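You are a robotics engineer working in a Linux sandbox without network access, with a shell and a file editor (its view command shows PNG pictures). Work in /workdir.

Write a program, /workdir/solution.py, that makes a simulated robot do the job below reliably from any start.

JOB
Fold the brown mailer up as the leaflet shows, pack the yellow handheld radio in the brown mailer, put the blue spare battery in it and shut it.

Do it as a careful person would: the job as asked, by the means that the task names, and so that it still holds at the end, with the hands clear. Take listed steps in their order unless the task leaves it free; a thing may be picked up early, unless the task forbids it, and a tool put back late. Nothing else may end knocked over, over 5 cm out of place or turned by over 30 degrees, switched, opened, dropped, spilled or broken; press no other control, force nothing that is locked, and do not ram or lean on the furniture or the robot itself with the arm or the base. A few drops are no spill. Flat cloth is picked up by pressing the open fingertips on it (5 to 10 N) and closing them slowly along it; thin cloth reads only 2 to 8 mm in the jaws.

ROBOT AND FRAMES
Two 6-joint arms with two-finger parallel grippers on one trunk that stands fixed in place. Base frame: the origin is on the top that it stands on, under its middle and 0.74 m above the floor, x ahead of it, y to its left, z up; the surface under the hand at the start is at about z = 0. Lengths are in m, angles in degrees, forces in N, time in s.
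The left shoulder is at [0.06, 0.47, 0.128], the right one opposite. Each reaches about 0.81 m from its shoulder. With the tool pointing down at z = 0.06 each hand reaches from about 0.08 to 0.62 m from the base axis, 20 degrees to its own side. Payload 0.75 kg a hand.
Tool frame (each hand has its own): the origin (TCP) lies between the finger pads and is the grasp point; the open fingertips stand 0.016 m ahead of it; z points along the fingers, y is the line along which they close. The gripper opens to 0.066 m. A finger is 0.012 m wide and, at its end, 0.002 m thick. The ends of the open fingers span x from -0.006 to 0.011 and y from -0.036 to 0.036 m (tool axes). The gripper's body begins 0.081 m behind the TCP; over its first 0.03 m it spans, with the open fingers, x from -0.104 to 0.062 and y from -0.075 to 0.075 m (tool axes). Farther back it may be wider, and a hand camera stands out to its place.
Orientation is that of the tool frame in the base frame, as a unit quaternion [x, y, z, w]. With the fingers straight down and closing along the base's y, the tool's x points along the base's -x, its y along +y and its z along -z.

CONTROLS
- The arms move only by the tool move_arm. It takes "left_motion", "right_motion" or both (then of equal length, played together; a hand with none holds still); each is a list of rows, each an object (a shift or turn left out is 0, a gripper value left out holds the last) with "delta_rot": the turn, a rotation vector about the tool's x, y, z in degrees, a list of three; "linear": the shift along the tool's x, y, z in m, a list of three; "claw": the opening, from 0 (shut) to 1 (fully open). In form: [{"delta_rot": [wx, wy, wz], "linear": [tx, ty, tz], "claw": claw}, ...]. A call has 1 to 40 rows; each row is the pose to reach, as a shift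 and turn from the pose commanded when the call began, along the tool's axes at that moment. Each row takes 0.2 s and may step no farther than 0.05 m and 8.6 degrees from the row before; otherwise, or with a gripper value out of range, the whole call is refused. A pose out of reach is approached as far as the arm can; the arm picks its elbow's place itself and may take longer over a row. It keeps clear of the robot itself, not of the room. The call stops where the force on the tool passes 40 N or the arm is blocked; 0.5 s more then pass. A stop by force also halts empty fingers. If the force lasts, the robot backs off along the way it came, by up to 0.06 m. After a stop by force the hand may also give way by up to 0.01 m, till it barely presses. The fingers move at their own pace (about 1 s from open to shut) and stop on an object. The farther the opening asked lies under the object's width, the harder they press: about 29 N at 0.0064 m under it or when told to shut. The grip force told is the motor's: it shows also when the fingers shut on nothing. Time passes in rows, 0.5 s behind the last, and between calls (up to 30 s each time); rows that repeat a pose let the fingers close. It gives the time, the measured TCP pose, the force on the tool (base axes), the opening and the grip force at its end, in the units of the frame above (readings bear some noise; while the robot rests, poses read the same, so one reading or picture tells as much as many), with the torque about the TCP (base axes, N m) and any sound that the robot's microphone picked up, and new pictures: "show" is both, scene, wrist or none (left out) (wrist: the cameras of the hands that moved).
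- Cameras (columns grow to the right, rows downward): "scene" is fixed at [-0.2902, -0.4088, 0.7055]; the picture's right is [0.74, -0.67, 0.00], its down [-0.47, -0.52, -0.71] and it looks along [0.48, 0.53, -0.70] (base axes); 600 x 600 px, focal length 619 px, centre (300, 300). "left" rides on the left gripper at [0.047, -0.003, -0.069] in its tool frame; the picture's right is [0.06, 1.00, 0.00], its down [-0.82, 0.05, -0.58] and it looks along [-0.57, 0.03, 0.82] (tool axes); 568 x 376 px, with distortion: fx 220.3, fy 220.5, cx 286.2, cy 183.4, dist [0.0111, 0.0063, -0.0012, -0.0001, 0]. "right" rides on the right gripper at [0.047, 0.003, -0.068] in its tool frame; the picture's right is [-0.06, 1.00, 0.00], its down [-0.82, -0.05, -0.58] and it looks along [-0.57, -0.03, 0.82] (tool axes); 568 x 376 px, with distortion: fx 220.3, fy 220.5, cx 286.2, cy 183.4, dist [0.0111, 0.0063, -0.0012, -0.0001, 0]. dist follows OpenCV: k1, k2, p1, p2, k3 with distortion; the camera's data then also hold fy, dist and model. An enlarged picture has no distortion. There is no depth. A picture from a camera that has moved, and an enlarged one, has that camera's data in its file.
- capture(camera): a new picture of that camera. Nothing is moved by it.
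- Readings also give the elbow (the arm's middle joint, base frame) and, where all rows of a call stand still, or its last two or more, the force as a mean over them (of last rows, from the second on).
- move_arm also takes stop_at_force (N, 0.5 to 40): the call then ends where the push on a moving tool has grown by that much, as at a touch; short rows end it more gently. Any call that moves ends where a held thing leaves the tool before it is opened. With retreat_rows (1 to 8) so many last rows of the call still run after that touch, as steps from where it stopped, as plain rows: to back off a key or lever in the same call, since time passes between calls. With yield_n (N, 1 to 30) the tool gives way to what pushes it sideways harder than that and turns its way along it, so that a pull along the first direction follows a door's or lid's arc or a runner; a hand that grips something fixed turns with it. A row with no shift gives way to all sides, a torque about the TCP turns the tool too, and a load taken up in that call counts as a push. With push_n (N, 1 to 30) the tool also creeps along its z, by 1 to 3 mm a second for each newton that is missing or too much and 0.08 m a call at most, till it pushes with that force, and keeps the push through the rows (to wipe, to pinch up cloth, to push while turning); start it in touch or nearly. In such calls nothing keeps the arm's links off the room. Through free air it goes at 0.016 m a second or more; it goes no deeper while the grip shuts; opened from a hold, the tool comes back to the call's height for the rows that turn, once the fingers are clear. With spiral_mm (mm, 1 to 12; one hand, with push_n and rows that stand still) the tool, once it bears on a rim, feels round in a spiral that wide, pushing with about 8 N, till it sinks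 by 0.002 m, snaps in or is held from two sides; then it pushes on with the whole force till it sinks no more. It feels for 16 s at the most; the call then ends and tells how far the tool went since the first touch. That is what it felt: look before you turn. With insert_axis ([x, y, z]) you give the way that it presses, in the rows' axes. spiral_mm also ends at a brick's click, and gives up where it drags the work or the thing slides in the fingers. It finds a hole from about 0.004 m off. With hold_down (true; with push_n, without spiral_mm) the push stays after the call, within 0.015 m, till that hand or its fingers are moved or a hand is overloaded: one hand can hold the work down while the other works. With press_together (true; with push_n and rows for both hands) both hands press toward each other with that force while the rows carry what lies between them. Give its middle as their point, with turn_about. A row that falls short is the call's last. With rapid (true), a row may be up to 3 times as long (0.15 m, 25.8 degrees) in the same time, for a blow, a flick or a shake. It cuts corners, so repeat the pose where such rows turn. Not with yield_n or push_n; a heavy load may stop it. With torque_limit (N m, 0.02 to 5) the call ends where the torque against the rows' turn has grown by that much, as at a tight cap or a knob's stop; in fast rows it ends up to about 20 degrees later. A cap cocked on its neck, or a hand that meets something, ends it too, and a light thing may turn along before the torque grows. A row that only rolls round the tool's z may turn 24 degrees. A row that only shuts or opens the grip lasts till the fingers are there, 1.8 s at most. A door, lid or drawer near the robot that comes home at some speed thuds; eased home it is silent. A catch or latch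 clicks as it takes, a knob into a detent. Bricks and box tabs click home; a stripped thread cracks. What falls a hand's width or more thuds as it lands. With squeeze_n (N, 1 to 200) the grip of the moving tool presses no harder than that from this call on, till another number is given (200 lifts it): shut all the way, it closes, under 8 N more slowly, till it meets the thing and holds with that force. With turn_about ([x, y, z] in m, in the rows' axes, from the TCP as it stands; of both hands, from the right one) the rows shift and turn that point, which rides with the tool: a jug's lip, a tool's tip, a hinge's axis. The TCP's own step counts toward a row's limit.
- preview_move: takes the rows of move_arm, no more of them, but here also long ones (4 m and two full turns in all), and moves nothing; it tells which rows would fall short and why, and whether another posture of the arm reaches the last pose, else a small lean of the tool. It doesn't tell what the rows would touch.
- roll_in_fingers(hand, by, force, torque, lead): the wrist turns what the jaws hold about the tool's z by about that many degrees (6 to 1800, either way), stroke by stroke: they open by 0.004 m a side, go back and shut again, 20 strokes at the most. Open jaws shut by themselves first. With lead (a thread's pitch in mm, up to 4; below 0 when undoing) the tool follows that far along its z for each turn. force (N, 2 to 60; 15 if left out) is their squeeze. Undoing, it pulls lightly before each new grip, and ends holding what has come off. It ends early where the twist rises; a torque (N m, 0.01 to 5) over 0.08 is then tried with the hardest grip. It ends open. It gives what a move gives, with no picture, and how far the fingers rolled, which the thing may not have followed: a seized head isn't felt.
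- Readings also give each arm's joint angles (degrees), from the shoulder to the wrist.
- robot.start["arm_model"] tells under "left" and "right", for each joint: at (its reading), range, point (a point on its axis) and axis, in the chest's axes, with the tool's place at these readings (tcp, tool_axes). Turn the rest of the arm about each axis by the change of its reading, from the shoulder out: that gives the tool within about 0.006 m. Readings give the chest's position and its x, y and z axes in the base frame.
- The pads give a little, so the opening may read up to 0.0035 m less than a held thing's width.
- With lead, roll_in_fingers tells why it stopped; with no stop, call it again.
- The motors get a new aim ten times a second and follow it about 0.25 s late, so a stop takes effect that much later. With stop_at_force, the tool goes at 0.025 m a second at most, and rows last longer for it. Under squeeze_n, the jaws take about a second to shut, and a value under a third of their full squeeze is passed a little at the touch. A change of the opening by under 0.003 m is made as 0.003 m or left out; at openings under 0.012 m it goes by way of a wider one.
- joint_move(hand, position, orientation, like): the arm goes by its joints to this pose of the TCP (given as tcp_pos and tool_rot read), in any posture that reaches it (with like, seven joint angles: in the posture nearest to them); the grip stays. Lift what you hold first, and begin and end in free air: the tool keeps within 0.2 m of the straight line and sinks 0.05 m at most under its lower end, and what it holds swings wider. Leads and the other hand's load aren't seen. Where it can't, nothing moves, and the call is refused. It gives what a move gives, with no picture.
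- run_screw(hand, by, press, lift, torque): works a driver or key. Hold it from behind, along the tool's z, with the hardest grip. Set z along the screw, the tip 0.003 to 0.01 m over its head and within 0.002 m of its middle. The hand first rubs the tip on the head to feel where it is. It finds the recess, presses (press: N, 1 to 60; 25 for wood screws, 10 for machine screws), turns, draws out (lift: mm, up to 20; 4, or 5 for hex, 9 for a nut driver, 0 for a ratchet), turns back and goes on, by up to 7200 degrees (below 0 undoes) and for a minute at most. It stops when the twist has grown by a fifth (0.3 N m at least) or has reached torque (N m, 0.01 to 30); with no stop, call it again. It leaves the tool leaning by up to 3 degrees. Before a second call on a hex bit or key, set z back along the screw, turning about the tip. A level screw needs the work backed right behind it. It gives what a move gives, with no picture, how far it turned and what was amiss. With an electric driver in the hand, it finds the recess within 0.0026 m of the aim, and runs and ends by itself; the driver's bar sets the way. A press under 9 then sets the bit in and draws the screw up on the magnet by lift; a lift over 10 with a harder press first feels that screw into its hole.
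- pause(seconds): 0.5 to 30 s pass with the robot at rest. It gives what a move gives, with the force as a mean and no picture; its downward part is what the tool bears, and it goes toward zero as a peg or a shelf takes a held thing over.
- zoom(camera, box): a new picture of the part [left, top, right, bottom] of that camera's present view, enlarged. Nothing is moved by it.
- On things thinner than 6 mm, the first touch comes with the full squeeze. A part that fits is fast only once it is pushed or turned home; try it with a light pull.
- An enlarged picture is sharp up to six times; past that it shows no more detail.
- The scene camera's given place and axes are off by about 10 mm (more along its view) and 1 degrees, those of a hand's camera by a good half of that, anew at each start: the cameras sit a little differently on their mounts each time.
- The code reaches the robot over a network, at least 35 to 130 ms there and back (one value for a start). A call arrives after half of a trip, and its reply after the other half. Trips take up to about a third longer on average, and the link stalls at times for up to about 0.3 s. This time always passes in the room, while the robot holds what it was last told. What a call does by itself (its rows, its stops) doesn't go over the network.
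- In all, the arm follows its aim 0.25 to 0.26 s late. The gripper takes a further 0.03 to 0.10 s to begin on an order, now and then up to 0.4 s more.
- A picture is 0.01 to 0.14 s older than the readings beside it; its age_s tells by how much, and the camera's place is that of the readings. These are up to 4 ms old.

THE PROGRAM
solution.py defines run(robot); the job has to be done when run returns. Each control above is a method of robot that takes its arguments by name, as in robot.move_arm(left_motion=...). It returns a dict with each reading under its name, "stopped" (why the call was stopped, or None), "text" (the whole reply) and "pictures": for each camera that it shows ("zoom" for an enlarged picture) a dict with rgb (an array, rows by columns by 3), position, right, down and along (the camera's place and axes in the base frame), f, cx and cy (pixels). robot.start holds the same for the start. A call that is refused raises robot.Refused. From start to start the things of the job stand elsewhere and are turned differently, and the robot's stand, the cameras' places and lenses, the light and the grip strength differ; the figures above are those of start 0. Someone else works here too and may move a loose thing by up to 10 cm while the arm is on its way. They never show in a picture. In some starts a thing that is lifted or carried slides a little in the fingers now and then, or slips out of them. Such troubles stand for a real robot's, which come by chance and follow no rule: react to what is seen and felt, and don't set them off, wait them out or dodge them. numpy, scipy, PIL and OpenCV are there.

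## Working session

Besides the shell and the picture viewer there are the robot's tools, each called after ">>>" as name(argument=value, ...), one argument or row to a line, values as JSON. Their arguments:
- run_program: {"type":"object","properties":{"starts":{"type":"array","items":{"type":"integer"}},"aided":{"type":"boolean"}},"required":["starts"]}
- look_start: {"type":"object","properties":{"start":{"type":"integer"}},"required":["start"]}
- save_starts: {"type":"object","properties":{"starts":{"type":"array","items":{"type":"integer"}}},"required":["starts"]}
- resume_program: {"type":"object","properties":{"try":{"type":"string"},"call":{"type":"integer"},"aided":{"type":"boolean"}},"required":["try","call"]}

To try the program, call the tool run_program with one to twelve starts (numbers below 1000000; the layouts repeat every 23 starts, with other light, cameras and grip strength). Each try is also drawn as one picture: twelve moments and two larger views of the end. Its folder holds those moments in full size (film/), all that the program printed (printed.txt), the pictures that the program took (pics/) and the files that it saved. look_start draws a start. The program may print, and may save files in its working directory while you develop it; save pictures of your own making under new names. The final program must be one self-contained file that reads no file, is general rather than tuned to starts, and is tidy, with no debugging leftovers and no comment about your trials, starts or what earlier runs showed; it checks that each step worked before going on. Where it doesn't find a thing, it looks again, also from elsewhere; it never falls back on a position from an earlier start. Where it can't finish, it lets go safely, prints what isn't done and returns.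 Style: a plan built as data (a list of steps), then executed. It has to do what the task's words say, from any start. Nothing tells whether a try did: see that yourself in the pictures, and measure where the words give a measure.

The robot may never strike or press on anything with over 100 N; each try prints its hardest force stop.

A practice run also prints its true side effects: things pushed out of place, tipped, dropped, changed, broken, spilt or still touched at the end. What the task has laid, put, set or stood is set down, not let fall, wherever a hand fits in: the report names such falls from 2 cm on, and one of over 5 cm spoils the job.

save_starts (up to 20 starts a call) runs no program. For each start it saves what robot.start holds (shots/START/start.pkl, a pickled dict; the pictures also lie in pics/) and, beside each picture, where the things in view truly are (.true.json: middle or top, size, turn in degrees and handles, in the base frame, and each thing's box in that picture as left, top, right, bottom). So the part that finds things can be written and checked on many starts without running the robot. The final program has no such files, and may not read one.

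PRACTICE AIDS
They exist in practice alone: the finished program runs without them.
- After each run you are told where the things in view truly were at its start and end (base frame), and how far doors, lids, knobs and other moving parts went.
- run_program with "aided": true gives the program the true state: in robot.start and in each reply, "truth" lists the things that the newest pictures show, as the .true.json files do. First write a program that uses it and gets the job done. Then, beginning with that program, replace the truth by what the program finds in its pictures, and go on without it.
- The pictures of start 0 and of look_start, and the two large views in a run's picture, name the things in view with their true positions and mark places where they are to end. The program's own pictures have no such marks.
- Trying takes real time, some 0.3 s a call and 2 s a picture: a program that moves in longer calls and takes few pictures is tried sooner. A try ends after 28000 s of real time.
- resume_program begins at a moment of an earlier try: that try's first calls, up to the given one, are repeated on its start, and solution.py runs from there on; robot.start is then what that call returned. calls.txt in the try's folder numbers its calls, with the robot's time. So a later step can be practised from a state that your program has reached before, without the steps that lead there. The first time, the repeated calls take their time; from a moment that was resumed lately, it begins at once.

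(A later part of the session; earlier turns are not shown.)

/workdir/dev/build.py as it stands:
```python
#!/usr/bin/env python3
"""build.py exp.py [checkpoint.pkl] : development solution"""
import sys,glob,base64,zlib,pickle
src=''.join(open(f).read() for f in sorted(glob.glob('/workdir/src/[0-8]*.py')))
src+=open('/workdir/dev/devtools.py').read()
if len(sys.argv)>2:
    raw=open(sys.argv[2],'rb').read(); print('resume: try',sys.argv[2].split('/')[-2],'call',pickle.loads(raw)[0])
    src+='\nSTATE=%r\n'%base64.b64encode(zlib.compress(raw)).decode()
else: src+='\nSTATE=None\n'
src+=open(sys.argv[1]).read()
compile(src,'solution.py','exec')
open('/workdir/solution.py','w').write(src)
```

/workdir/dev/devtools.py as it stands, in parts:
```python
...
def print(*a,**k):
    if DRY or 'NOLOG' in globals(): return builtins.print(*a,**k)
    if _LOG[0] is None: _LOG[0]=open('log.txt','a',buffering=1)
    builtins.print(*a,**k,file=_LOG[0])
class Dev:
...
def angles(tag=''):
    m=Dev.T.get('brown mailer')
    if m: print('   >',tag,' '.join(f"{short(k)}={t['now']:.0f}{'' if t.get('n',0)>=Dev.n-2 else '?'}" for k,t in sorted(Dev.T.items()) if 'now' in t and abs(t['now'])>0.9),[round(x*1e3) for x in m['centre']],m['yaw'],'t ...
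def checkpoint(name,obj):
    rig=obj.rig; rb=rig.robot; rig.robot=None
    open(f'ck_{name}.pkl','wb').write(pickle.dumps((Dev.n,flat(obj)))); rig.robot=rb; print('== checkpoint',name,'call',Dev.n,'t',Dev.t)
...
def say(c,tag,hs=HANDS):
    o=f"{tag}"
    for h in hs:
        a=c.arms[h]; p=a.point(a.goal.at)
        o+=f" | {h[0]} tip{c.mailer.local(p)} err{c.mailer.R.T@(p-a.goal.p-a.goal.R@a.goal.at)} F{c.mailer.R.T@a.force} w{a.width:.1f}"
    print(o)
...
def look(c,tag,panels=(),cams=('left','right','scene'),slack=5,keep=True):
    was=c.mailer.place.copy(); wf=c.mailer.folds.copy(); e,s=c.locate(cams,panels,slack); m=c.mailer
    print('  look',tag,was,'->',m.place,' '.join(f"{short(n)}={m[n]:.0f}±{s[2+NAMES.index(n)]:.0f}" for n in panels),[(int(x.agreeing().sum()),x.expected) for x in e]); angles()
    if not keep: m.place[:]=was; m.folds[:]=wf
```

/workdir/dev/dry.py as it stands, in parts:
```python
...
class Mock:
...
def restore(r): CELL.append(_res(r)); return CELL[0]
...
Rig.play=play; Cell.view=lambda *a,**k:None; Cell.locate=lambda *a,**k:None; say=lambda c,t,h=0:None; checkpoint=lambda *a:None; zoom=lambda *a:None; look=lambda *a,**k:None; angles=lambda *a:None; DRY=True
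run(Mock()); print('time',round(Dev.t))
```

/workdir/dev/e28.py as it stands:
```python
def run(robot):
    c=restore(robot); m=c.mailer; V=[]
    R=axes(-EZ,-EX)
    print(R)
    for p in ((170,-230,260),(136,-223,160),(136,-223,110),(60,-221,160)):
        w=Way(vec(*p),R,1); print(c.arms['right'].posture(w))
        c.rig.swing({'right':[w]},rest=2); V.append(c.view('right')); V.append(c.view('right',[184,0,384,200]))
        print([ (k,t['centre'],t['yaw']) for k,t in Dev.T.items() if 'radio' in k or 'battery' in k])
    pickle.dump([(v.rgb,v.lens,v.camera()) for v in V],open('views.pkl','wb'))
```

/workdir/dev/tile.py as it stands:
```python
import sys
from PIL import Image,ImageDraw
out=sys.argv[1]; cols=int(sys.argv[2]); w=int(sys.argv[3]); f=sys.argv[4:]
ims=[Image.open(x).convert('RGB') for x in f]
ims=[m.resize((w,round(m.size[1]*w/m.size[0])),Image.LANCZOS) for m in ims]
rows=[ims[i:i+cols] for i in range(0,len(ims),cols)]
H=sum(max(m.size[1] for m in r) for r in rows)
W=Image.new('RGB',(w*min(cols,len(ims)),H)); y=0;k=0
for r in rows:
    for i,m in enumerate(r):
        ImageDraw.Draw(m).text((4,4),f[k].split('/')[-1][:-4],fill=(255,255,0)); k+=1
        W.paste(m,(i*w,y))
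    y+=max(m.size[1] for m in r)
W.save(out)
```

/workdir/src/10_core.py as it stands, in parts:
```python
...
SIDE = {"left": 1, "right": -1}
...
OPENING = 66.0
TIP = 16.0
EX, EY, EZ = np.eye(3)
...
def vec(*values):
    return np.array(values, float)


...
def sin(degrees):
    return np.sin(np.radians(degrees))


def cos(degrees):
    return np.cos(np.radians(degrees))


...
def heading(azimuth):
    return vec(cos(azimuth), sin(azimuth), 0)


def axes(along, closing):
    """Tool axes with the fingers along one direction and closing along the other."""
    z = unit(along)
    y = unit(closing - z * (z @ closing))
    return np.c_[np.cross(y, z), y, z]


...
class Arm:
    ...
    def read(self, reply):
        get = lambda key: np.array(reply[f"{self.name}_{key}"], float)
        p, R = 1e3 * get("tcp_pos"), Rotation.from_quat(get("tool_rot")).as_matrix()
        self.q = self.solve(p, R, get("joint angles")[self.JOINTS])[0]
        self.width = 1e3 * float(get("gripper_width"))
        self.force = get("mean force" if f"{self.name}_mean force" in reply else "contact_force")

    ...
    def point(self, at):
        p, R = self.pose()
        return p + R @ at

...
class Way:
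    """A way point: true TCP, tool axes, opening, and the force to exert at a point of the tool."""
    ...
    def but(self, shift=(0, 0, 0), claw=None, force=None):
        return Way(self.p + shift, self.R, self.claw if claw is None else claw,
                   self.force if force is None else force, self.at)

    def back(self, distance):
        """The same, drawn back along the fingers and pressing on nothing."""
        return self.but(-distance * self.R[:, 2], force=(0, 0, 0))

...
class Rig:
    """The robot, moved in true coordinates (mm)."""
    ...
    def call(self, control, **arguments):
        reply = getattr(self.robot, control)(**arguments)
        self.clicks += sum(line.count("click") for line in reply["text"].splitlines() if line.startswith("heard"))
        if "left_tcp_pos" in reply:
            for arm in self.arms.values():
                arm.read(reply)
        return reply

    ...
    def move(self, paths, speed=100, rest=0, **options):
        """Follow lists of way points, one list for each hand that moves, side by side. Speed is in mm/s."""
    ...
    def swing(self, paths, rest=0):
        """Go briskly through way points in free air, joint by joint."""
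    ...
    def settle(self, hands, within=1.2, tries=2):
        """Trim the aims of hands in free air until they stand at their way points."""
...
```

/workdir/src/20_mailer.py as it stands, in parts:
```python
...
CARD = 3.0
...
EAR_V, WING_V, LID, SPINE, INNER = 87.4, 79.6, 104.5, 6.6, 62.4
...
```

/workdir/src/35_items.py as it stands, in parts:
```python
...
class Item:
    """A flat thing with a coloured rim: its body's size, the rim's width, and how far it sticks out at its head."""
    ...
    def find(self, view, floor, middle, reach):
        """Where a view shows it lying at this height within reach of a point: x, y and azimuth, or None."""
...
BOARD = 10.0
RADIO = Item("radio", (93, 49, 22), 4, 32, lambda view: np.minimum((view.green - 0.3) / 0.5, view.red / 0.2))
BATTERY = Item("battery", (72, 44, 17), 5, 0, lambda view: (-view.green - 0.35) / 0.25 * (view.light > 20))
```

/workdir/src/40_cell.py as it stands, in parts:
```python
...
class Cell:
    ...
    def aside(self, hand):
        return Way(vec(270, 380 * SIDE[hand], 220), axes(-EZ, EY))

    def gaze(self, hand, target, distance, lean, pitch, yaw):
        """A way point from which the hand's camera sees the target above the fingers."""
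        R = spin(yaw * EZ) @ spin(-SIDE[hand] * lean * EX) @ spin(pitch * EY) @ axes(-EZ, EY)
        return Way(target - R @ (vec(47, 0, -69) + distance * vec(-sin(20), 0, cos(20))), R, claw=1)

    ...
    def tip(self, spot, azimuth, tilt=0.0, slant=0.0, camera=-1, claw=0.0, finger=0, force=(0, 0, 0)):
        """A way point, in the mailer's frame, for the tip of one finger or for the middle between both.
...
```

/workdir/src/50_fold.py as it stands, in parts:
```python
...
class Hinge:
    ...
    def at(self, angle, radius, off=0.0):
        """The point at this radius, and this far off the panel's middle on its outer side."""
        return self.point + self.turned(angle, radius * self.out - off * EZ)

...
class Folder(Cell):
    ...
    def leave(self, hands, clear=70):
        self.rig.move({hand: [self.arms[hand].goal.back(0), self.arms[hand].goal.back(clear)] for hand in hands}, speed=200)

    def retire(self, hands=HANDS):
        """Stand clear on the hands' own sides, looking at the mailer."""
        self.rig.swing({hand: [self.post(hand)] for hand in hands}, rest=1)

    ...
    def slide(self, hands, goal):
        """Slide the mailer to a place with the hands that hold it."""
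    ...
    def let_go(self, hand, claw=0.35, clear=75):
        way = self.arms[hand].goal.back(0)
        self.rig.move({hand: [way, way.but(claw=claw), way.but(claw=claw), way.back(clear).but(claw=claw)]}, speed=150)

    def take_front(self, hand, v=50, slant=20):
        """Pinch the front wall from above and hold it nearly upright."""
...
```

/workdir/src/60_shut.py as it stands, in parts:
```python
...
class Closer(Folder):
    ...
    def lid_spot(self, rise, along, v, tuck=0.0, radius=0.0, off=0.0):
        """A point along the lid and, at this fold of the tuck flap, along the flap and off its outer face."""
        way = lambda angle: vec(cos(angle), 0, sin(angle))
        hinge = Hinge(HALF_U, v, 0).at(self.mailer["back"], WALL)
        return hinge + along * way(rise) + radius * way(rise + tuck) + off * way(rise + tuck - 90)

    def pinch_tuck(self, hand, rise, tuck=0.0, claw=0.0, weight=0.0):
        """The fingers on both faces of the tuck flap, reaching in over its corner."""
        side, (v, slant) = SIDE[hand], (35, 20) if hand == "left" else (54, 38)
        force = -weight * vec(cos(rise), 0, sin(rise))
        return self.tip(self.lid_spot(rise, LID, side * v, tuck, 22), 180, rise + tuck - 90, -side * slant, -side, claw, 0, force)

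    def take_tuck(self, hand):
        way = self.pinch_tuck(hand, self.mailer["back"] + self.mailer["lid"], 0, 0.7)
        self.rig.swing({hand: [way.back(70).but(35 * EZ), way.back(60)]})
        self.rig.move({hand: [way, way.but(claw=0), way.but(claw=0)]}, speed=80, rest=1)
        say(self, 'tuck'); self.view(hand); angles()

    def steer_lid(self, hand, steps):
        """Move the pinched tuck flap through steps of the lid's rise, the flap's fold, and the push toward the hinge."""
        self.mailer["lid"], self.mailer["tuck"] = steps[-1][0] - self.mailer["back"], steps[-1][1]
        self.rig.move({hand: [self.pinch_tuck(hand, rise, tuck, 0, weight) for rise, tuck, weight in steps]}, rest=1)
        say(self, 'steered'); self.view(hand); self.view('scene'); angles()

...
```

View /workdir/tmp/a.png

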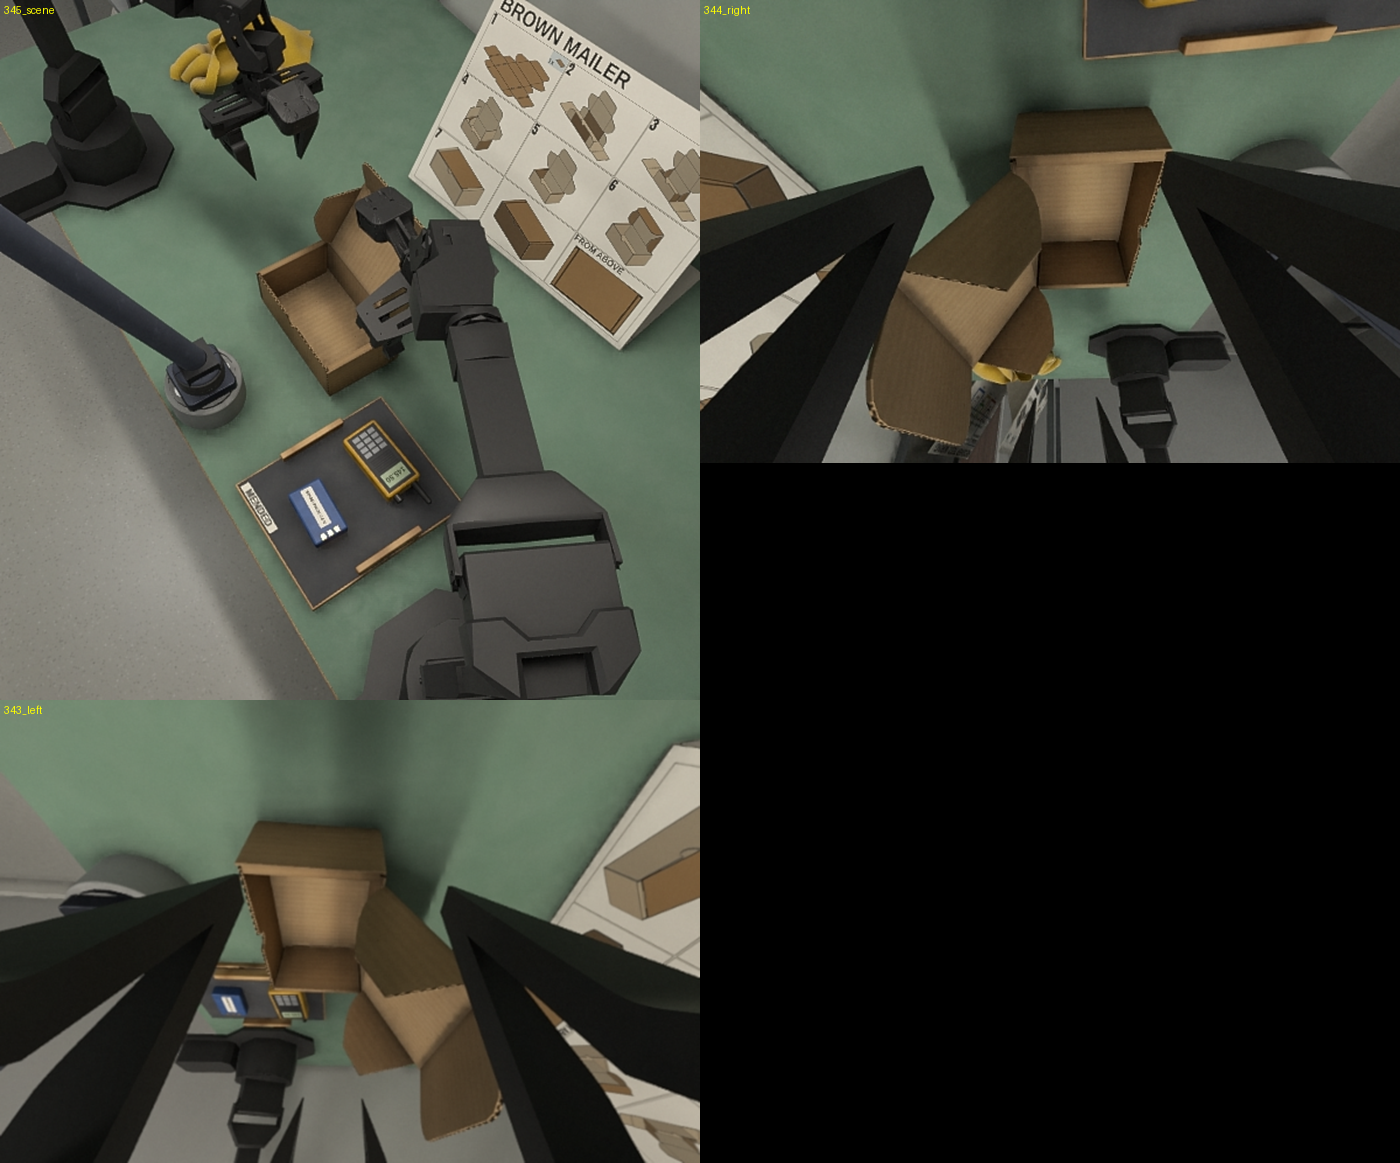

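```bash
cd /workdir && python3 - <<'E'
s=open('src/60_shut.py').read()
s=s.replace('''        side, (v, slant) = SIDE[hand], (35, 20) if hand == "left" else (54, 38)
''','''        side, (v, slant) = SIDE[hand], self.tuck_grips[hand]
''').replace('''    def take_tuck(self, hand):
        way =''','''    tuck_grips = {"left": (35, 20), "right": (54, 38)}

    def take_tuck(self, hand):
        way =''')
s+='''
    def crease_tuck(self):
        rise = self.mailer["back"] + self.mailer["lid"]
        path = [self.pinch_tuck("left", rise), self.pinch_tuck("left", rise, claw=0.2)]
        self.tuck_grips = {"left": (14, 13)}
        way = self.pinch_tuck("left", 70, claw=0.2)
        self.rig.move({"left": path + [way, way.but(claw=0), way.but(claw=0)]}, rest=1)
        say(self, 'regrip'); angles()
        self.steer_lid("left", ((52, 25, 0), (35, 55, 0), (18, 80, 0), (8, 105, 0)))
        self.rig.call("pause", seconds=2)
        self.steer_lid("left", ((20, 85, 0), (40, 55, 0)))

    def push_tuck(self, hand, rise, tuck, tilt, force, spare=0.0):
        """The front finger of the open hand on the outer face of the tuck flap."""
        side, way = SIDE[hand], rise + tuck + 90
        spot = self.lid_spot(rise, LID, side * 10, tuck, 32, 2.5 + spare)
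        return self.tip(spot, 180, tilt, -side * 15, -side, 1, 1, force * vec(cos(way), 0, sin(way)))

    def wedge(self, hand, rise, tuck, weight, squeeze=0.0, tilt=None):
        """The rear finger on the lid and the front finger on the tuck flap."""
        side = SIDE[hand]
        rear = self.lid_spot(rise, LID - 46, side * 10, off=2)
        chord = self.lid_spot(rise, LID, side * 10, tuck, 32, 2) - rear
        claw = (np.linalg.norm(chord) - squeeze) / OPENING if tilt is None else 1
        tilt = -np.degrees(np.arctan2(chord[2], -chord[0])) if tilt is None else tilt
        return self.tip(rear, 180, tilt, -side * 15, -side, claw, -1, (0, 0, -weight))

    def shut(self, hand):
        mailer, rig = self.mailer, self.rig
        rise, tuck = mailer["back"] + mailer["lid"], mailer["tuck"]
        tilt = min(-15, rise + tuck - 115)
        first = self.push_tuck(hand, rise, tuck, tilt, 0, 12)
        rig.swing({hand: [first.back(50).but(20 * EZ), first.back(35)]})
        rig.move({hand: [first]}, rest=1)
        say(self, 'behind', [hand]); self.view(hand); angles()
        mailer["lid"], mailer["tuck"] = 75 - mailer["back"], 66
        rig.move({hand: [self.push_tuck(hand, rise, tuck, tilt, 1), self.push_tuck(hand, 60, 58, -18, 2), self.push_tuck(hand, 75, 66, -15, 3)]}, speed=60, rest=1)
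        say(self, 'r75', [hand]); self.view(hand); angles()
        mailer["lid"], mailer["tuck"] = 116 - mailer["back"], 80
        rig.move({hand: [self.push_tuck(hand, 95, 74, -20, 4), self.push_tuck(hand, 116, 80, -32, 4.5)]}, speed=60, rest=1)
        say(self, 'r116', [hand]); self.view(hand); self.view('scene'); angles()
        for steps in (((117, 82, 4), (124, 98, 4, 1.5)), ((134, 112, 4, 2), (144, 118, 4, 2)), ((156, 112, 5, 2),)):
            mailer["lid"], mailer["tuck"] = steps[-1][0] - mailer["back"], steps[-1][1]
            rig.move({hand: [self.wedge(hand, *step) for step in steps]}, speed=50, rest=1)
            say(self, f'wedge {steps[-1]}', [hand]); self.view(hand); self.view('scene'); angles()
        mailer["lid"], mailer["tuck"] = 90, 90
        rig.move({hand: [self.wedge(hand, 158, 100, 5, tilt=12), self.wedge(hand, 170, 95, 8, tilt=5), self.wedge(hand, 180, 90, 10, tilt=0)]}, speed=50, rest=2)
        say(self, 'down', [hand]); self.view(hand); self.view('scene'); angles()
        rig.move({hand: [self.wedge(hand, 180, 90, 22, tilt=0)]}, speed=50, rest=4)
        say(self, 'pressed', [hand]); self.view(hand); angles()
        self.leave([hand], 60)
        self.view(hand); angles()
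'''
open('src/60_shut.py','w').write(s)
open('src/70_pack.py','w').write('''

# ---------------------------------------------------------------- packing

class Packer(Closer):
    """The moves that bring a thing into the box with the right hand."""

    def over(self, place, z, claw=None, force=0.0):
        """The fingertips at this height astride a thing, the camera at the end that points away from the other arm."""
        camera = place[2] % 180 - 180
        return Way(vec(*place[:2], z + TIP), axes(-EZ, heading(camera - 90)), claw, -force * EZ)

    def seek(self, item):
        rig = self.rig
        rig.swing({"right": [self.over(vec(150, -230, -90), 240, 1)]}, rest=2)
        floor, place = BOARD, item.find(self.view("right"), BOARD, (150, -250), 200)
        print('survey', place, item.score)
        for height in (120, 50):
            rig.swing({"right": [self.over(place, floor + height, 1)]}, rest=2)
            place = item.find(self.view("right"), floor, place, 110)
            print('look', place, item.score)
        print([(k, t['centre'], t['yaw']) for k, t in Dev.T.items() if item.name in k])
        return place, floor

    def pick(self, item, place, floor):
        rig, arm = self.rig, self.arms["right"]
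        z = floor + item.size[2] - 12
        rig.move({"right": [self.over(place, z + 22, 1)]}, rest=1)
        rig.settle(["right"])
        rig.move({"right": [self.over(place, z, 1), self.over(place, z, 0.6)]}, speed=60, rest=3)
        say(self, 'gripped', ['right']); self.view('right')
        self.stilt = arm.point(arm.goal.at)[2] - floor
        rig.move({"right": [self.over(place, 85 + self.stilt)]}, speed=150, holding=True)
        say(self, 'lifted', ['right'])

    def put(self, item, spot, turn, floor):
        rig, mailer, arm = self.rig, self.mailer, self.arms["right"]
        above = lambda u, v, z, claw=None, force=0: self.over(np.r_[mailer.at(u, v, 0)[:2], mailer.place[2] + turn], z + self.stilt, claw, force)
        u, v = spot
        rig.move({"right": [above(-22, -150, 85), above(-22, v - 15, 85), above(u, v, 85), above(u, v, 60)]}, speed=150, rest=1, holding=True)
        rig.settle(["right"])
        say(self, 'above', ['right']); self.view('right')
        rig.move({"right": [above(u, v, floor + 8), above(u, v, floor, None, 3)]}, speed=50, rest=2, holding=True)
        say(self, 'down', ['right']); self.view('right'); angles()
        claw = (item.size[1] + 6) / OPENING
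        rig.move({"right": [above(u, v, floor, claw)] * 2 + [above(u, v, 40, claw), above(-15, v, 100, 1)]}, speed=100, rest=1)
        view = self.view('right')
        place = item.find(view, floor, mailer.place, 70)
        print('in box', place, item.score, [(k, t['centre'], t['yaw'], t['tilt']) for k, t in Dev.T.items() if item.name in k]); angles()
        rig.move({"right": [above(-22, -150, 120, 1)]}, speed=200)
        return place

    def pack(self):
        place, floor = self.seek(RADIO)
        self.pick(RADIO, place, floor)
        v = 16 * np.sign(-sin(place[2]))
        self.put(RADIO, (0, v), -90, CARD)
        place, floor = self.seek(BATTERY)
        self.pick(BATTERY, place, floor)
        self.put(BATTERY, (0, v), -90, CARD + RADIO.size[2])
''')
open('dev/e30.py','w').write('''
def run(robot):
    c=restore(robot); m=c.mailer
    c.retire(['right']); look(c,'wings',['back','lid','left wing','right wing'],('right','scene'),3)
    c.take_front('right',15,14); c.crease_tuck()
    c.let_go('left',.5); c.let_go('right'); c.retire(); look(c,'ready',['back','lid','tuck','left wing','right wing']); checkpoint('ready',c)
    c.rig.swing({'left':[c.aside('left')]})
    c.pack(); c.retire(['right']); look(c,'packed',['back','lid','tuck'],('right','scene'),3); checkpoint('packed',c)
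    c.shut('right'); c.retire(); c.view('scene'); c.view('left'); c.view('right'); angles()
''')
E
cat >> dev/dry_extra.txt <<'E'
E
python3 - <<'E'
s=open('/workdir/dev/dry.py').read()
if 'Item.find' not in s:
    s=s.replace("run(Mock());","""def _find(s,view,floor,middle,reach):
    s.score=1; return vec(136,-223,-86) if s is RADIO else vec(60,-221,-90)
Item.find=_find; Rig.settle=lambda *a,**k:None
run(Mock());""")
open('/workdir/dev/dry.py','w').write(s)
E
rm dev/dry_extra.txt
python3 dev/build.py dev/e30.py runs/048_start14/ck_wing2.pkl && python3 dev/dry.py -v
```

```text
resume: try 048_start14 call 280
  1s retire run 3 {l.finger/tuck: -1} r[ 60  -8 108  10  69 -25]
  3s take_front 4 {l.finger/tuck: -1} r[ 81  11 102   1  52  -3]
  5s take_front 9 {l.finger/tuck: -1} r[ 80  18 103   1  44  -3]
  8s crease_tuck run 10 {l.finger/tuck: -1} l[ 55  30  55  20  94 -33]
  10s steer_lid crease_tuck 10 {l.cam/tuck: 1, l.finger/tuck: -1} l[ 66  21  87 -22  50 -20]
  14s steer_lid crease_tuck 5 {l.finger/tuck: -1} l[ 60  23  70  -2  72 -33]
  16s let_go 9 {l.finger/tuck: -1} l[ 60  20  61  -2  84 -33]
  18s let_go 8 {} r[ 81   9 101   2  55  -3]
  20s retire run 5 {} l[ 62  -8 108   2  68 -32] r[ 60  -8 108  10  69 -25]
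  22s run 6 {} l[ 24 -25 116  -4  88  21]
  23s seek pack 5 {} r[ 68 -20 104   4  94 -16]
survey [ 136. -223.  -86.] 1
  25s seek pack 5 {} r[ 71 -17 123   4  73 -16]
look [ 136. -223.  -86.] 1
  26s seek pack 4 {} r[ 71 -11 132   4  58 -16]
look [ 136. -223.  -86.] 1
[]
  27s pick pack 2 {} r[ 71  -9 134   4  54 -16]
  30s pick pack 8 {} r[ 71  -6 136   4  49 -16]
  31s pick pack 3 {} r[ 71 -14 128   4  66 -16]
  34s put pack 12 {} r[ 74  32  70   4  77 -10]
  36s put pack 8 {} r[ 74  35  75   4  69 -10]
  39s put pack 10 {} r[75 30 66  4 84 -9]
in box [ 136. -223.  -86.] 1 []
  40s put pack 5 {} r[ 70  -2 108   4  73 -14]
  42s seek pack 5 {} r[ 68 -20 104   4  94 -16]
survey [  60. -221.  -90.] 1
  43s seek pack 5 {} r[ 89 -19 125   4  73   5]
look [  60. -221.  -90.] 1
  45s seek pack 4 {} r[ 89 -13 134   4  58   5]
look [  60. -221.  -90.] 1
[]
  46s pick pack 3 {} r[ 89 -10 136   4  53   5]
  48s pick pack 8 {} r[ 89  -6 138   4  47   5]
  49s pick pack 3 {} r[ 89 -16 130   4  65   5]
  53s put pack 14 {} r[ 74  32  71   4  77 -10]
  55s put pack 6 {} r[ 74  34  74   4  71 -10]
  57s put pack 8 {} r[75 30 67  4 83 -9]
in box [  60. -221.  -90.] 1 []
  58s put pack 5 {} r[ 70  -2 109   4  73 -14]
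  60s retire run 3 {} r[ 60  -8 108  10  69 -25]Traceback (most recent call last):
  File "/workdir/dev/dry.py", line 80, in <module>
    run(Mock()); print('time',round(Dev.t))
    ~~~^^^^^^^^
  File "<string>", line 1316, in run
  File "<string>", line 1166, in shut
  File "<string>", line 257, in swing
  File "<string>", line 165, in posture
Failed: the right hand cannot reach [387. -24. 235.]
```

```bash
cd /workdir && python3 - <<'E'
s=open('src/60_shut.py').read()
s=s.replace("side * 10","0").replace("180, tilt, -side * 15, -side, 1, 1","180, tilt, 0, -side, 1, 1").replace("180, tilt, -side * 15, -side, claw, -1","180, tilt, 0, -side, claw, -1")
s=s.replace('''((52, 25, 0), (35, 55, 0), (18, 80, 0), (8, 105, 0))''','''((52, 25, 0), (35, 55, 0), (22, 80, 0), (14, 105, 0))''')
open('src/60_shut.py','w').write(s)
s=open('src/70_pack.py').read()
s=s.replace("above(-22, -150, 85), above(-22, v - 15, 85), above(u, v, 85)","above(-110, v, 85), above(u - 8, v, 85)").replace("above(-22, -150, 120, 1)","above(-110, v, 120, 1)")
open('src/70_pack.py','w').write(s)
open('dev/e30.py','w').write('''
def run(robot):
    c=restore(robot); m=c.mailer
    c.retire(['right']); look(c,'wings',['back','lid','left wing','right wing'],('right','scene'),3)
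    c.take_front('right',15,14); c.crease_tuck()
    c.let_go('left',.5); c.rig.swing({'left':[c.aside('left')]}); c.slide(['right'],vec(200,5,70)); c.let_go('right'); m['lid']=-42; m['tuck']=41
    c.rig.swing({'right':[c.gaze('right',m.at(0,0,50),260,20,0,0)],'left':[c.gaze('left',m.at(60,0,80),260,20,0,0)]},rest=2); look(c,'ready',['back','lid','tuck','left wing','right wing'],slack=8); checkpoint('ready',c)
    c.rig.swing({'left':[c.aside('left')]})
    c.pack(); look(c,'packed',['back','lid','tuck'],('right','scene'),3); c.rig.swing({'right':[c.aside('right')]}); checkpoint('packed',c)
    c.shut('left'); c.retire(); c.view('scene'); c.view('left'); c.view('right'); angles()
''')
E
python3 dev/build.py dev/e30.py runs/048_start14/ck_wing2.pkl && python3 dev/dry.py -v | grep -v '^look\|^\[\]\|^survey\|^in box'
```

```text
resume: try 048_start14 call 280
  1s retire run 3 {l.finger/tuck: -1} r[ 60  -8 108  10  69 -25]
  3s take_front 4 {l.finger/tuck: -1} r[ 81  11 102   1  52  -3]
  5s take_front 9 {l.finger/tuck: -1} r[ 80  18 103   1  44  -3]
  8s crease_tuck run 10 {l.finger/tuck: -1} l[ 55  30  55  20  94 -33]
  10s steer_lid crease_tuck 10 {l.cam/tuck: 0, l.finger/tuck: -1} l[ 68  20  90 -31  49 -14]
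  14s steer_lid crease_tuck 5 {l.finger/tuck: -1} l[ 60  23  70  -2  72 -33]
  16s let_go 9 {l.finger/tuck: -1} l[ 60  20  61  -2  84 -33]
  18s run 8 {} l[ 24 -25 116  -4  88  21]
  22s slide run 14 {} r[ 64  21  98  21  59 -99]
  24s let_go 8 {} r[ 61  15  92  19  71 -98]
  28s run 15 {} r[73  0 94 10 66 78] l[ 68 -10 101   4  70  64]
  29s run 6 {} l[ 24 -25 116  -4  88  21]
  32s seek pack 9 {} r[ 68 -20 104   4  94 -16]
  33s seek pack 5 {} r[ 71 -17 123   4  73 -16]
  35s seek pack 4 {} r[ 71 -11 132   4  58 -16]
  36s pick pack 2 {} r[ 71  -9 134   4  54 -16]
  38s pick pack 8 {} r[ 71  -6 136   4  49 -16]
  39s pick pack 3 {} r[ 71 -14 128   4  66 -16]
  43s put pack 16 {} r[ 74  30  73   4  76 -80]
  45s put pack 8 {} r[ 74  34  78   4  68 -80]
  48s put pack 10 {} r[ 74  26  73   4  81 -79]
  49s put pack 3 {} r[ 76   7  97   4  76 -78]
  51s seek pack 7 {} r[ 68 -20 104   4  94 -16]
  53s seek pack 5 {} r[ 89 -19 125   4  73   5]
  54s seek pack 4 {} r[ 89 -13 134   4  58   5]
  55s pick pack 3 {} r[ 89 -10 136   4  53   5]
  57s pick pack 8 {} r[ 89  -6 138   4  47   5]
  59s pick pack 3 {} r[ 89 -16 130   4  65   5]
  62s put pack 16 {} r[ 74  31  73   4  76 -80]
  64s put pack 6 {} r[ 74  33  76   4  70 -80]
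  66s put pack 8 {} r[ 74  26  73   4  80 -79]
  68s put pack 3 {} r[ 76   7  98   4  75 -78]
  70s run 10 {} r[ 22 -25 116   4  89  28]
  72s shut run 5 {} l[ 42  -8 107  21  72  14]
  73s shut run 3 {} l[ 45  -6 111  21  66  14]
  76s shut run 10 {} l[61  4 93  8 73 36]
  78s shut run 10 {} l[64 10 98 25 51 27]
  80s shut run 5 {} l[69 17 86  9 63 42]
  82s shut run 6 {} l[77 36 60 -8 90 55]
  83s shut run 3 {} l[ 80  47  44 -13 104  56]
  85s shut run 7 {} l[77 36 65 -4 78 54]
  87s shut run 6 {} l[77 36 65 -4 78 54]
  88s leave shut 3 {} l[77 34 56 -4 89 54]
  90s retire run 8 {} l[ 62  -9 109   2  68 -32] r[ 60  -7 107  10  69 -25]
time 90
```

>>> resume_program(
  try="048_start14",
  call=280,
  aided=true,
)

```text
start 14: the program ran to its end; ended at 545 s after 93 calls; force stops 0; side effects: none; picture: runs/050_start14/film.png
truly, at the start (base frame, m): brown mailer middle [0.156, 0.147, 0.002], turned -92.0 degrees; yellow handheld radio middle [0.136, -0.223, 0.021], turned -86.0 degrees; brown mailer inside top [0.16, 0.147, 0.003], turned -92.0 degrees; blue spare battery middle [0.035, -0.221, 0.019], turned -93.0 degrees; brown mailer lid middle [0.327, 0.141, 0.002], turned to -0.0 degrees (shut 90.0, open 0.0); brown mailer back wall middle [0.242, 0.144, 0.002], turned to -0.0 degrees (shut 90.0, open 0.0); brown mailer left lid wing middle [0.331, 0.244, 0.002], turned to 0.0 degrees (shut 90.0, open 0.0); brown mailer left back ear middle [0.245, 0.255, 0.002], turned to 0.0 degrees (shut 90.0, open 0.0); brown mailer tuck flap middle [0.408, 0.138, 0.002], turned to -0.0 degrees (shut 90.0, open 0.0); brown mailer right lid wing middle [0.323, 0.037, 0.002], turned to 0.0 degrees (shut 90.0, open 0.0); brown mailer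 right back ear middle [0.237, 0.033, 0.002], turned to 0.0 degrees (shut 90.0, open 0.0); brown mailer left outer wall middle [0.161, 0.271, 0.002], turned to -0.0 degrees (shut 90.0, open 0.0); brown mailer left wall top middle [0.162, 0.307, 0.002], turned to 0.0 degrees (shut 90.0, open 0.0); brown mailer right inner wall middle [0.148, -0.047, 0.002], turned to 0.0 degrees (shut 90.0, open 0.0); mailer leaflet middle [0.565, -0.026, 0.133], turned -82.0 degrees; brown mailer right outer wall middle [0.151, 0.024, 0.002], turned to -0.0 degrees (shut 90.0, open 0.0)
truly, at the end (base frame, m): brown mailer middle [0.209, 0.023, 0.002], turned -21.0 degrees; yellow handheld radio middle [0.206, 0.021, 0.014], turned -21.0 degrees; blue spare battery middle [0.192, 0.029, 0.034], turned -22.0 degrees; brown mailer tuck flap middle [0.19, -0.028, 0.133], turned to 45.1 degrees (shut 90.0, open 0.0); brown mailer lid middle [0.214, 0.035, 0.101], turned to 48.0 degrees (shut 90.0, open 0.0); brown mailer left lid wing middle [0.135, 0.049, 0.083], turned to 90.8 degrees (shut 90.0, open 0.0); brown mailer back wall middle [0.228, 0.073, 0.034], turned to 91.1 degrees (shut 90.0, open 0.0); brown mailer left wall top middle [0.127, 0.055, 0.067], turned to 88.7 degrees (shut 90.0, open 0.0); brown mailer right lid wing middle [0.282, -0.007, 0.083], turned to 92.1 degrees (shut 90.0, open 0.0); brown mailer front wall middle [0.19, -0.027, 0.034], turned to 90.9 degrees (shut 90.0, open 0.0); brown mailer left inner wall middle [0.131, 0.053, 0.035], turned to 90.6 degrees (shut 90.0, open 0.0); brown mailer left outer wall middle [0.124, 0.056, 0.034], turned to 89.6 degrees (shut 90.0, open 0.0); brown mailer right wall top middle [0.291, -0.008, 0.067], turned to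 78.2 degrees (shut 90.0, open 0.0); brown mailer right inner wall middle [0.288, -0.007, 0.036], turned to 101.1 degrees (shut 90.0, open 0.0); brown mailer right outer wall middle [0.294, -0.009, 0.034], turned to 89.7 degrees (shut 90.0, open 0.0); black job board middle [0.08, -0.22, 0.012], turned -89.0 degrees
truly, parts that move: brown mailer lid turns from 90 (shut) to 0 (open) degrees: -0 at the start, -73.4 to 87.1 on the way, 48 at the end; brown mailer back wall turns from 90 (shut) to 0 (open) degrees: -0 at the start, -0 to 91.2 on the way, 91.1 at the end; brown mailer left lid wing turns from 90 (shut) to 0 (open) degrees: 0 at the start, 0 to 158.9 on the way, 90.8 at the end; brown mailer left back ear turns from 90 (shut) to 0 (open) degrees: 0 at the start, 0 to 89.5 on the way, 89.5 at the end; brown mailer tuck flap turns from 90 (shut) to 0 (open) degrees: -0 at the start, -0 to 102.1 on the way, 45.1 at the end; brown mailer right lid wing turns from 90 (shut) to 0 (open) degrees: 0 at the start, 0 to 160.5 on the way, 92.1 at the end; brown mailer right back ear turns from 90 (shut) to 0 (open) degrees: 0 at the start, 0 to 89.5 on the way, 89.5 at the end; brown mailer left outer wall turns from 90 (shut) to 0 (open) degrees: -0 at the start, -0 to 89.6 on the way, 89.6 at the end
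```

```bash
cd /workdir && cut -c1-230 runs/050_start14/log.txt | sed 's/Lbe=90?* //; s/Lfe=90?* //; s/Rbe=90?* //; s/Rfe=90?* //; s/Linner.*Ltop=[0-9?]* /L.. /; s/Rinner=[0-9?]* //; s/Router.*Rtop=[0-9?]* //'; ls runs/050_start14/pics | grep png | tr '\n' ' '
```

```text
  look wings [188.5   0.8   0.6] -> [187.7  -0.7  -0.5] back=91±0 lid=-4±1 Lwing=87±1 Rwing=86±9 [(211, 277), (193, 370)]
   >  back=91 L.. lid=-4 Rwing=92 [190, 1, 2] -91.0 tilt 0
front | r tip[-56.4 -15.2  30.2] err[-0.4 -0.2  0.1] F[ 0.  -0.4 10.8] w2.0
regrip | l tip[ 96.6  14.3 187.5] err[0.4 0.3 2.1] F[-4.5  5.9 -0.3] w2.0 | r tip[-57.6 -15.1  30. ] err[-1.6 -0.1 -0.1] F[-0.4 -0.5 12.2] w2.0
   >  back=90 front=89 L.. lid=-28 Rwing=92 tuck=3 [190, 1, 5] -91.0 tilt 4
steered | l tip[145.3  13.4 113.8] err[ 1.6 -0.6  2.8] F[ 2.2 -4.6  2.7] w2.0 | r tip[-56.7 -15.2  30.1] err[-0.7 -0.2  0. ] F[ 1.2  0.5 12.1] w2.0
   >  back=89 front=87 L.. lid=-73 Rwing=92 tuck=102 [190, 1, 2] -91.0 tilt 0
steered | l tip[128.9  13.9 157.5] err[-2.2 -0.1  1.9] F[-3.5  5.8 -1.1] w2.0 | r tip[-57.  -15.2  30.1] err[-1.  -0.2  0. ] F[-0.6  0.3 12. ] w2.0
   >  back=89 front=88 L.. lid=-49 Rwing=92 tuck=54 [190, 1, 2] -91.0 tilt 1
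  look ready [200.   5.  70.] -> [198.6   3.1  68.6] back=90±1 lid=-33±1 tuck=40±1 Lwing=90±0 Rwing=91±1 [(117, 153), (87, 196), (213, 390)]
   >  back=89 front=90 L.. lid=-32 Rwing=92 tuck=45 [202, 5, 2] -21.0 tilt 0
== checkpoint ready call 301 t 464.9
survey [ 133.5 -211.3  -86.4] 0.3093298927163893
look [ 132.  -211.   -86.6] 0.42959752872303025
look [ 131.4 -212.   -86.3] 0.34105652609510806
[('yellow handheld radio', [0.136, -0.223, 0.021], -86.0)]
gripped | r tip[-225.1  -16.9   18.4] err[-0.2 -1.2 -1.6] F[1.9 0.6 1.4] w49.5
lifted | r tip[-225.1  -17.7   91.4] err[-0.3 -1.9 -2. ] F[-0.6 -0.1 -5.2] w49.5
above | r tip[ 0.8 15.9 67.3] err[ 0.8 -0.1 -1.1] F[ 6.   1.1 -1. ] w49.5
down | r tip[-2.  16.3 12.3] err[-2.   0.3  0.9] F[1.  0.3 3. ] w49.5
   >  back=89 front=90 L.. lid=-32 Rwing=92 tuck=45? [202, 5, 2] -21.0 tilt 0
in box [181.7   4.5 -21.1] 0.5693933369974254 [('yellow handheld radio', [0.198, 0.004, 0.014], -21.0, 0)]
   >  back=89 front=89 L.. lid=-32 Rwing=92 tuck=45? [202, 4, 2] -21.0 tilt 0
survey [  35.9 -223.7   86.6] 0.55022981671868
look [  32.2 -224.6  -92.8] 0.4760075286926948
look [  32.3 -225.7  -92.6] 0.47111446810935687
[('blue spare battery', [0.035, -0.221, 0.019], -93.0)]
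gripped | r tip[-275.4   72.8   13. ] err[-1.8  1.3 -2. ] F[0.3 0.1 1.2] w43.7
lifted | r tip[-274.5   72.9   86.8] err[-0.9  1.4 -1.2] F[-0.6 -0.7 -3. ] w43.7
above | r tip[-0.2 16.3 61.9] err[-0.2  0.3 -1.1] F[-0.3  0.6 -1.1] w43.7
down | r tip[-0.5 16.2 28.1] err[-0.5  0.2  0.1] F[-0.5 -0.1  5.1] w43.7
   >  back=89 front=89 L.. lid=-32 Rwing=92 tuck=45 [202, 4, 2] -21.0 tilt 0
in box [183.5   6.9 159. ] 0.3683986233325002 [('blue spare battery', [0.185, 0.012, 0.034], -22.0, 0)]
   >  back=89 front=89 L.. lid=-32 Rwing=92 tuck=45 [202, 4, 2] -21.0 tilt 0
  look packed [198.6   3.1  68.6] -> [197.2   1.3  68.8] back=88±2 lid=-32±5 tuck=42±2 [(59, 111), (211, 390)]
   >  back=89 front=89 L.. lid=-32 Rwing=92 tuck=45? [202, 4, 2] -21.0 tilt 0
== checkpoint packed call 345 t 522.0
behind | l tip[124.    0.6 187.9] err[0.2 0.6 0.7] F[-0.5 -0.3  1.9] w65.9
   >  back=89 front=89 L.. lid=-32 Rwing=92 tuck=45 [202, 4, 2] -21.0 tilt 0
r75 | l tip[ 57.5   2.  188.9] err[-2.1  2.  -0.6] F[ 4.2  2.6 -0.9] w65.9
   >  back=90 front=89 L.. lid=-11 Rwing=92 tuck=57 [202, 4, 2] -21.0 tilt 0
r116 | l tip[-21.9   1.1 151.5] err[-0.5  1.1 -2.5] F[-1.9 -0.2  4.1] w65.9
   >  back=90 front=89 L.. lid=31 Rwing=92 tuck=82 [202, 4, 2] -21.0 tilt 0
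wedge (124, 98, 4, 1.5) | l tip[ 23.7   1.2 115.6] err[-1.2  1.2 -0.4] F[2.5 3.3 1.5] w53.8
   >  back=90 front=89 L.. lid=45 Rwing=92 tuck=72 [206, 16, 2] -21.0 tilt 0
wedge (144, 118, 4, 2) | l tip[  8.2   1.2 100.9] err[-1.5  1.2 -1.6] F[ 4.7  3.2 -0.2] w43.7
   >  back=90 front=89 L.. lid=66 Rwing=92? tuck=72 [209, 24, 2] -21.0 tilt 0
wedge (156, 112, 5, 2) | l tip[ 2.3  0.3 88.8] err[-0.9  0.3 -3.3] F[ 7.9  5.4 -0.5] w46.8
   >  back=90 front=89 L.. lid=75 Rwing=92? tuck=68 [209, 25, 2] -21.0 tilt 0
down | l tip[ 1.8  0.5 71.9] err[4.4 0.5 3.4] F[ 1.1  0.5 14.6] w65.9
   >  back=91 front=91 L.. lid=87 Rwing=92? tuck=42 [209, 24, 2] -21.0 tilt 0
pressed | l tip[ 1.7  0.5 71.3] err[4.3 0.5 2.8] F[ 2.8  0.6 23.7] w65.9
   >  back=91 front=91 L.. lid=87 Rwing=92? tuck=35 [209, 24, 2] -21.0 tilt 0
   >  back=91 front=91 L.. lid=52 Rwing=92? tuck=45 [209, 23, 2] -21.0 tilt 0
   >  back=91 front=91 L.. lid=48 Rwing=92 tuck=45 [209, 23, 2] -21.0 tilt 0
331_right.png 333_right.png 334_scene.png 339_left.png 340_scene.png 343_left.png 344_scene.png 350_left.png 351_right.png 352_scene.png 355_right.png 357_right.png 359_right.png 364_right.png 369_right.png 372_right.png 374_right.png 377_right.png 379_right.png 381_right.png 384_right.png 389_right.png 391_right.png 394_right.png 396_right.png 397_scene.png 401_left.png 403_left.png 405_left.png 406_scene.png 408_left.png 409_scene.png 411_left.png 412_scene.png 414_left.png 415_scene.png 417_left.png 418_scene.png 420_left.png 422_left.png 424_scene.png 425_left.png 426_right.png 
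```

```bash
cd /workdir && P=runs/050_start14/pics; python3 - <<'E'
from PIL import Image
P='/workdir/runs/050_start14/pics/'
for n in (406,409,412,415,418,424):
    Image.open(P+f'{n}_scene.png').crop((190,130,390,330)).save(f'/workdir/tmp/c{n}.png')
E
python3 dev/tile.py tmp/a.png 3 520 $P/405_left.png $P/408_left.png $P/411_left.png tmp/c406.png tmp/c409.png tmp/c412.png $P/414_left.png $P/417_left.png $P/394_right.png
```

```text
(no output)
```

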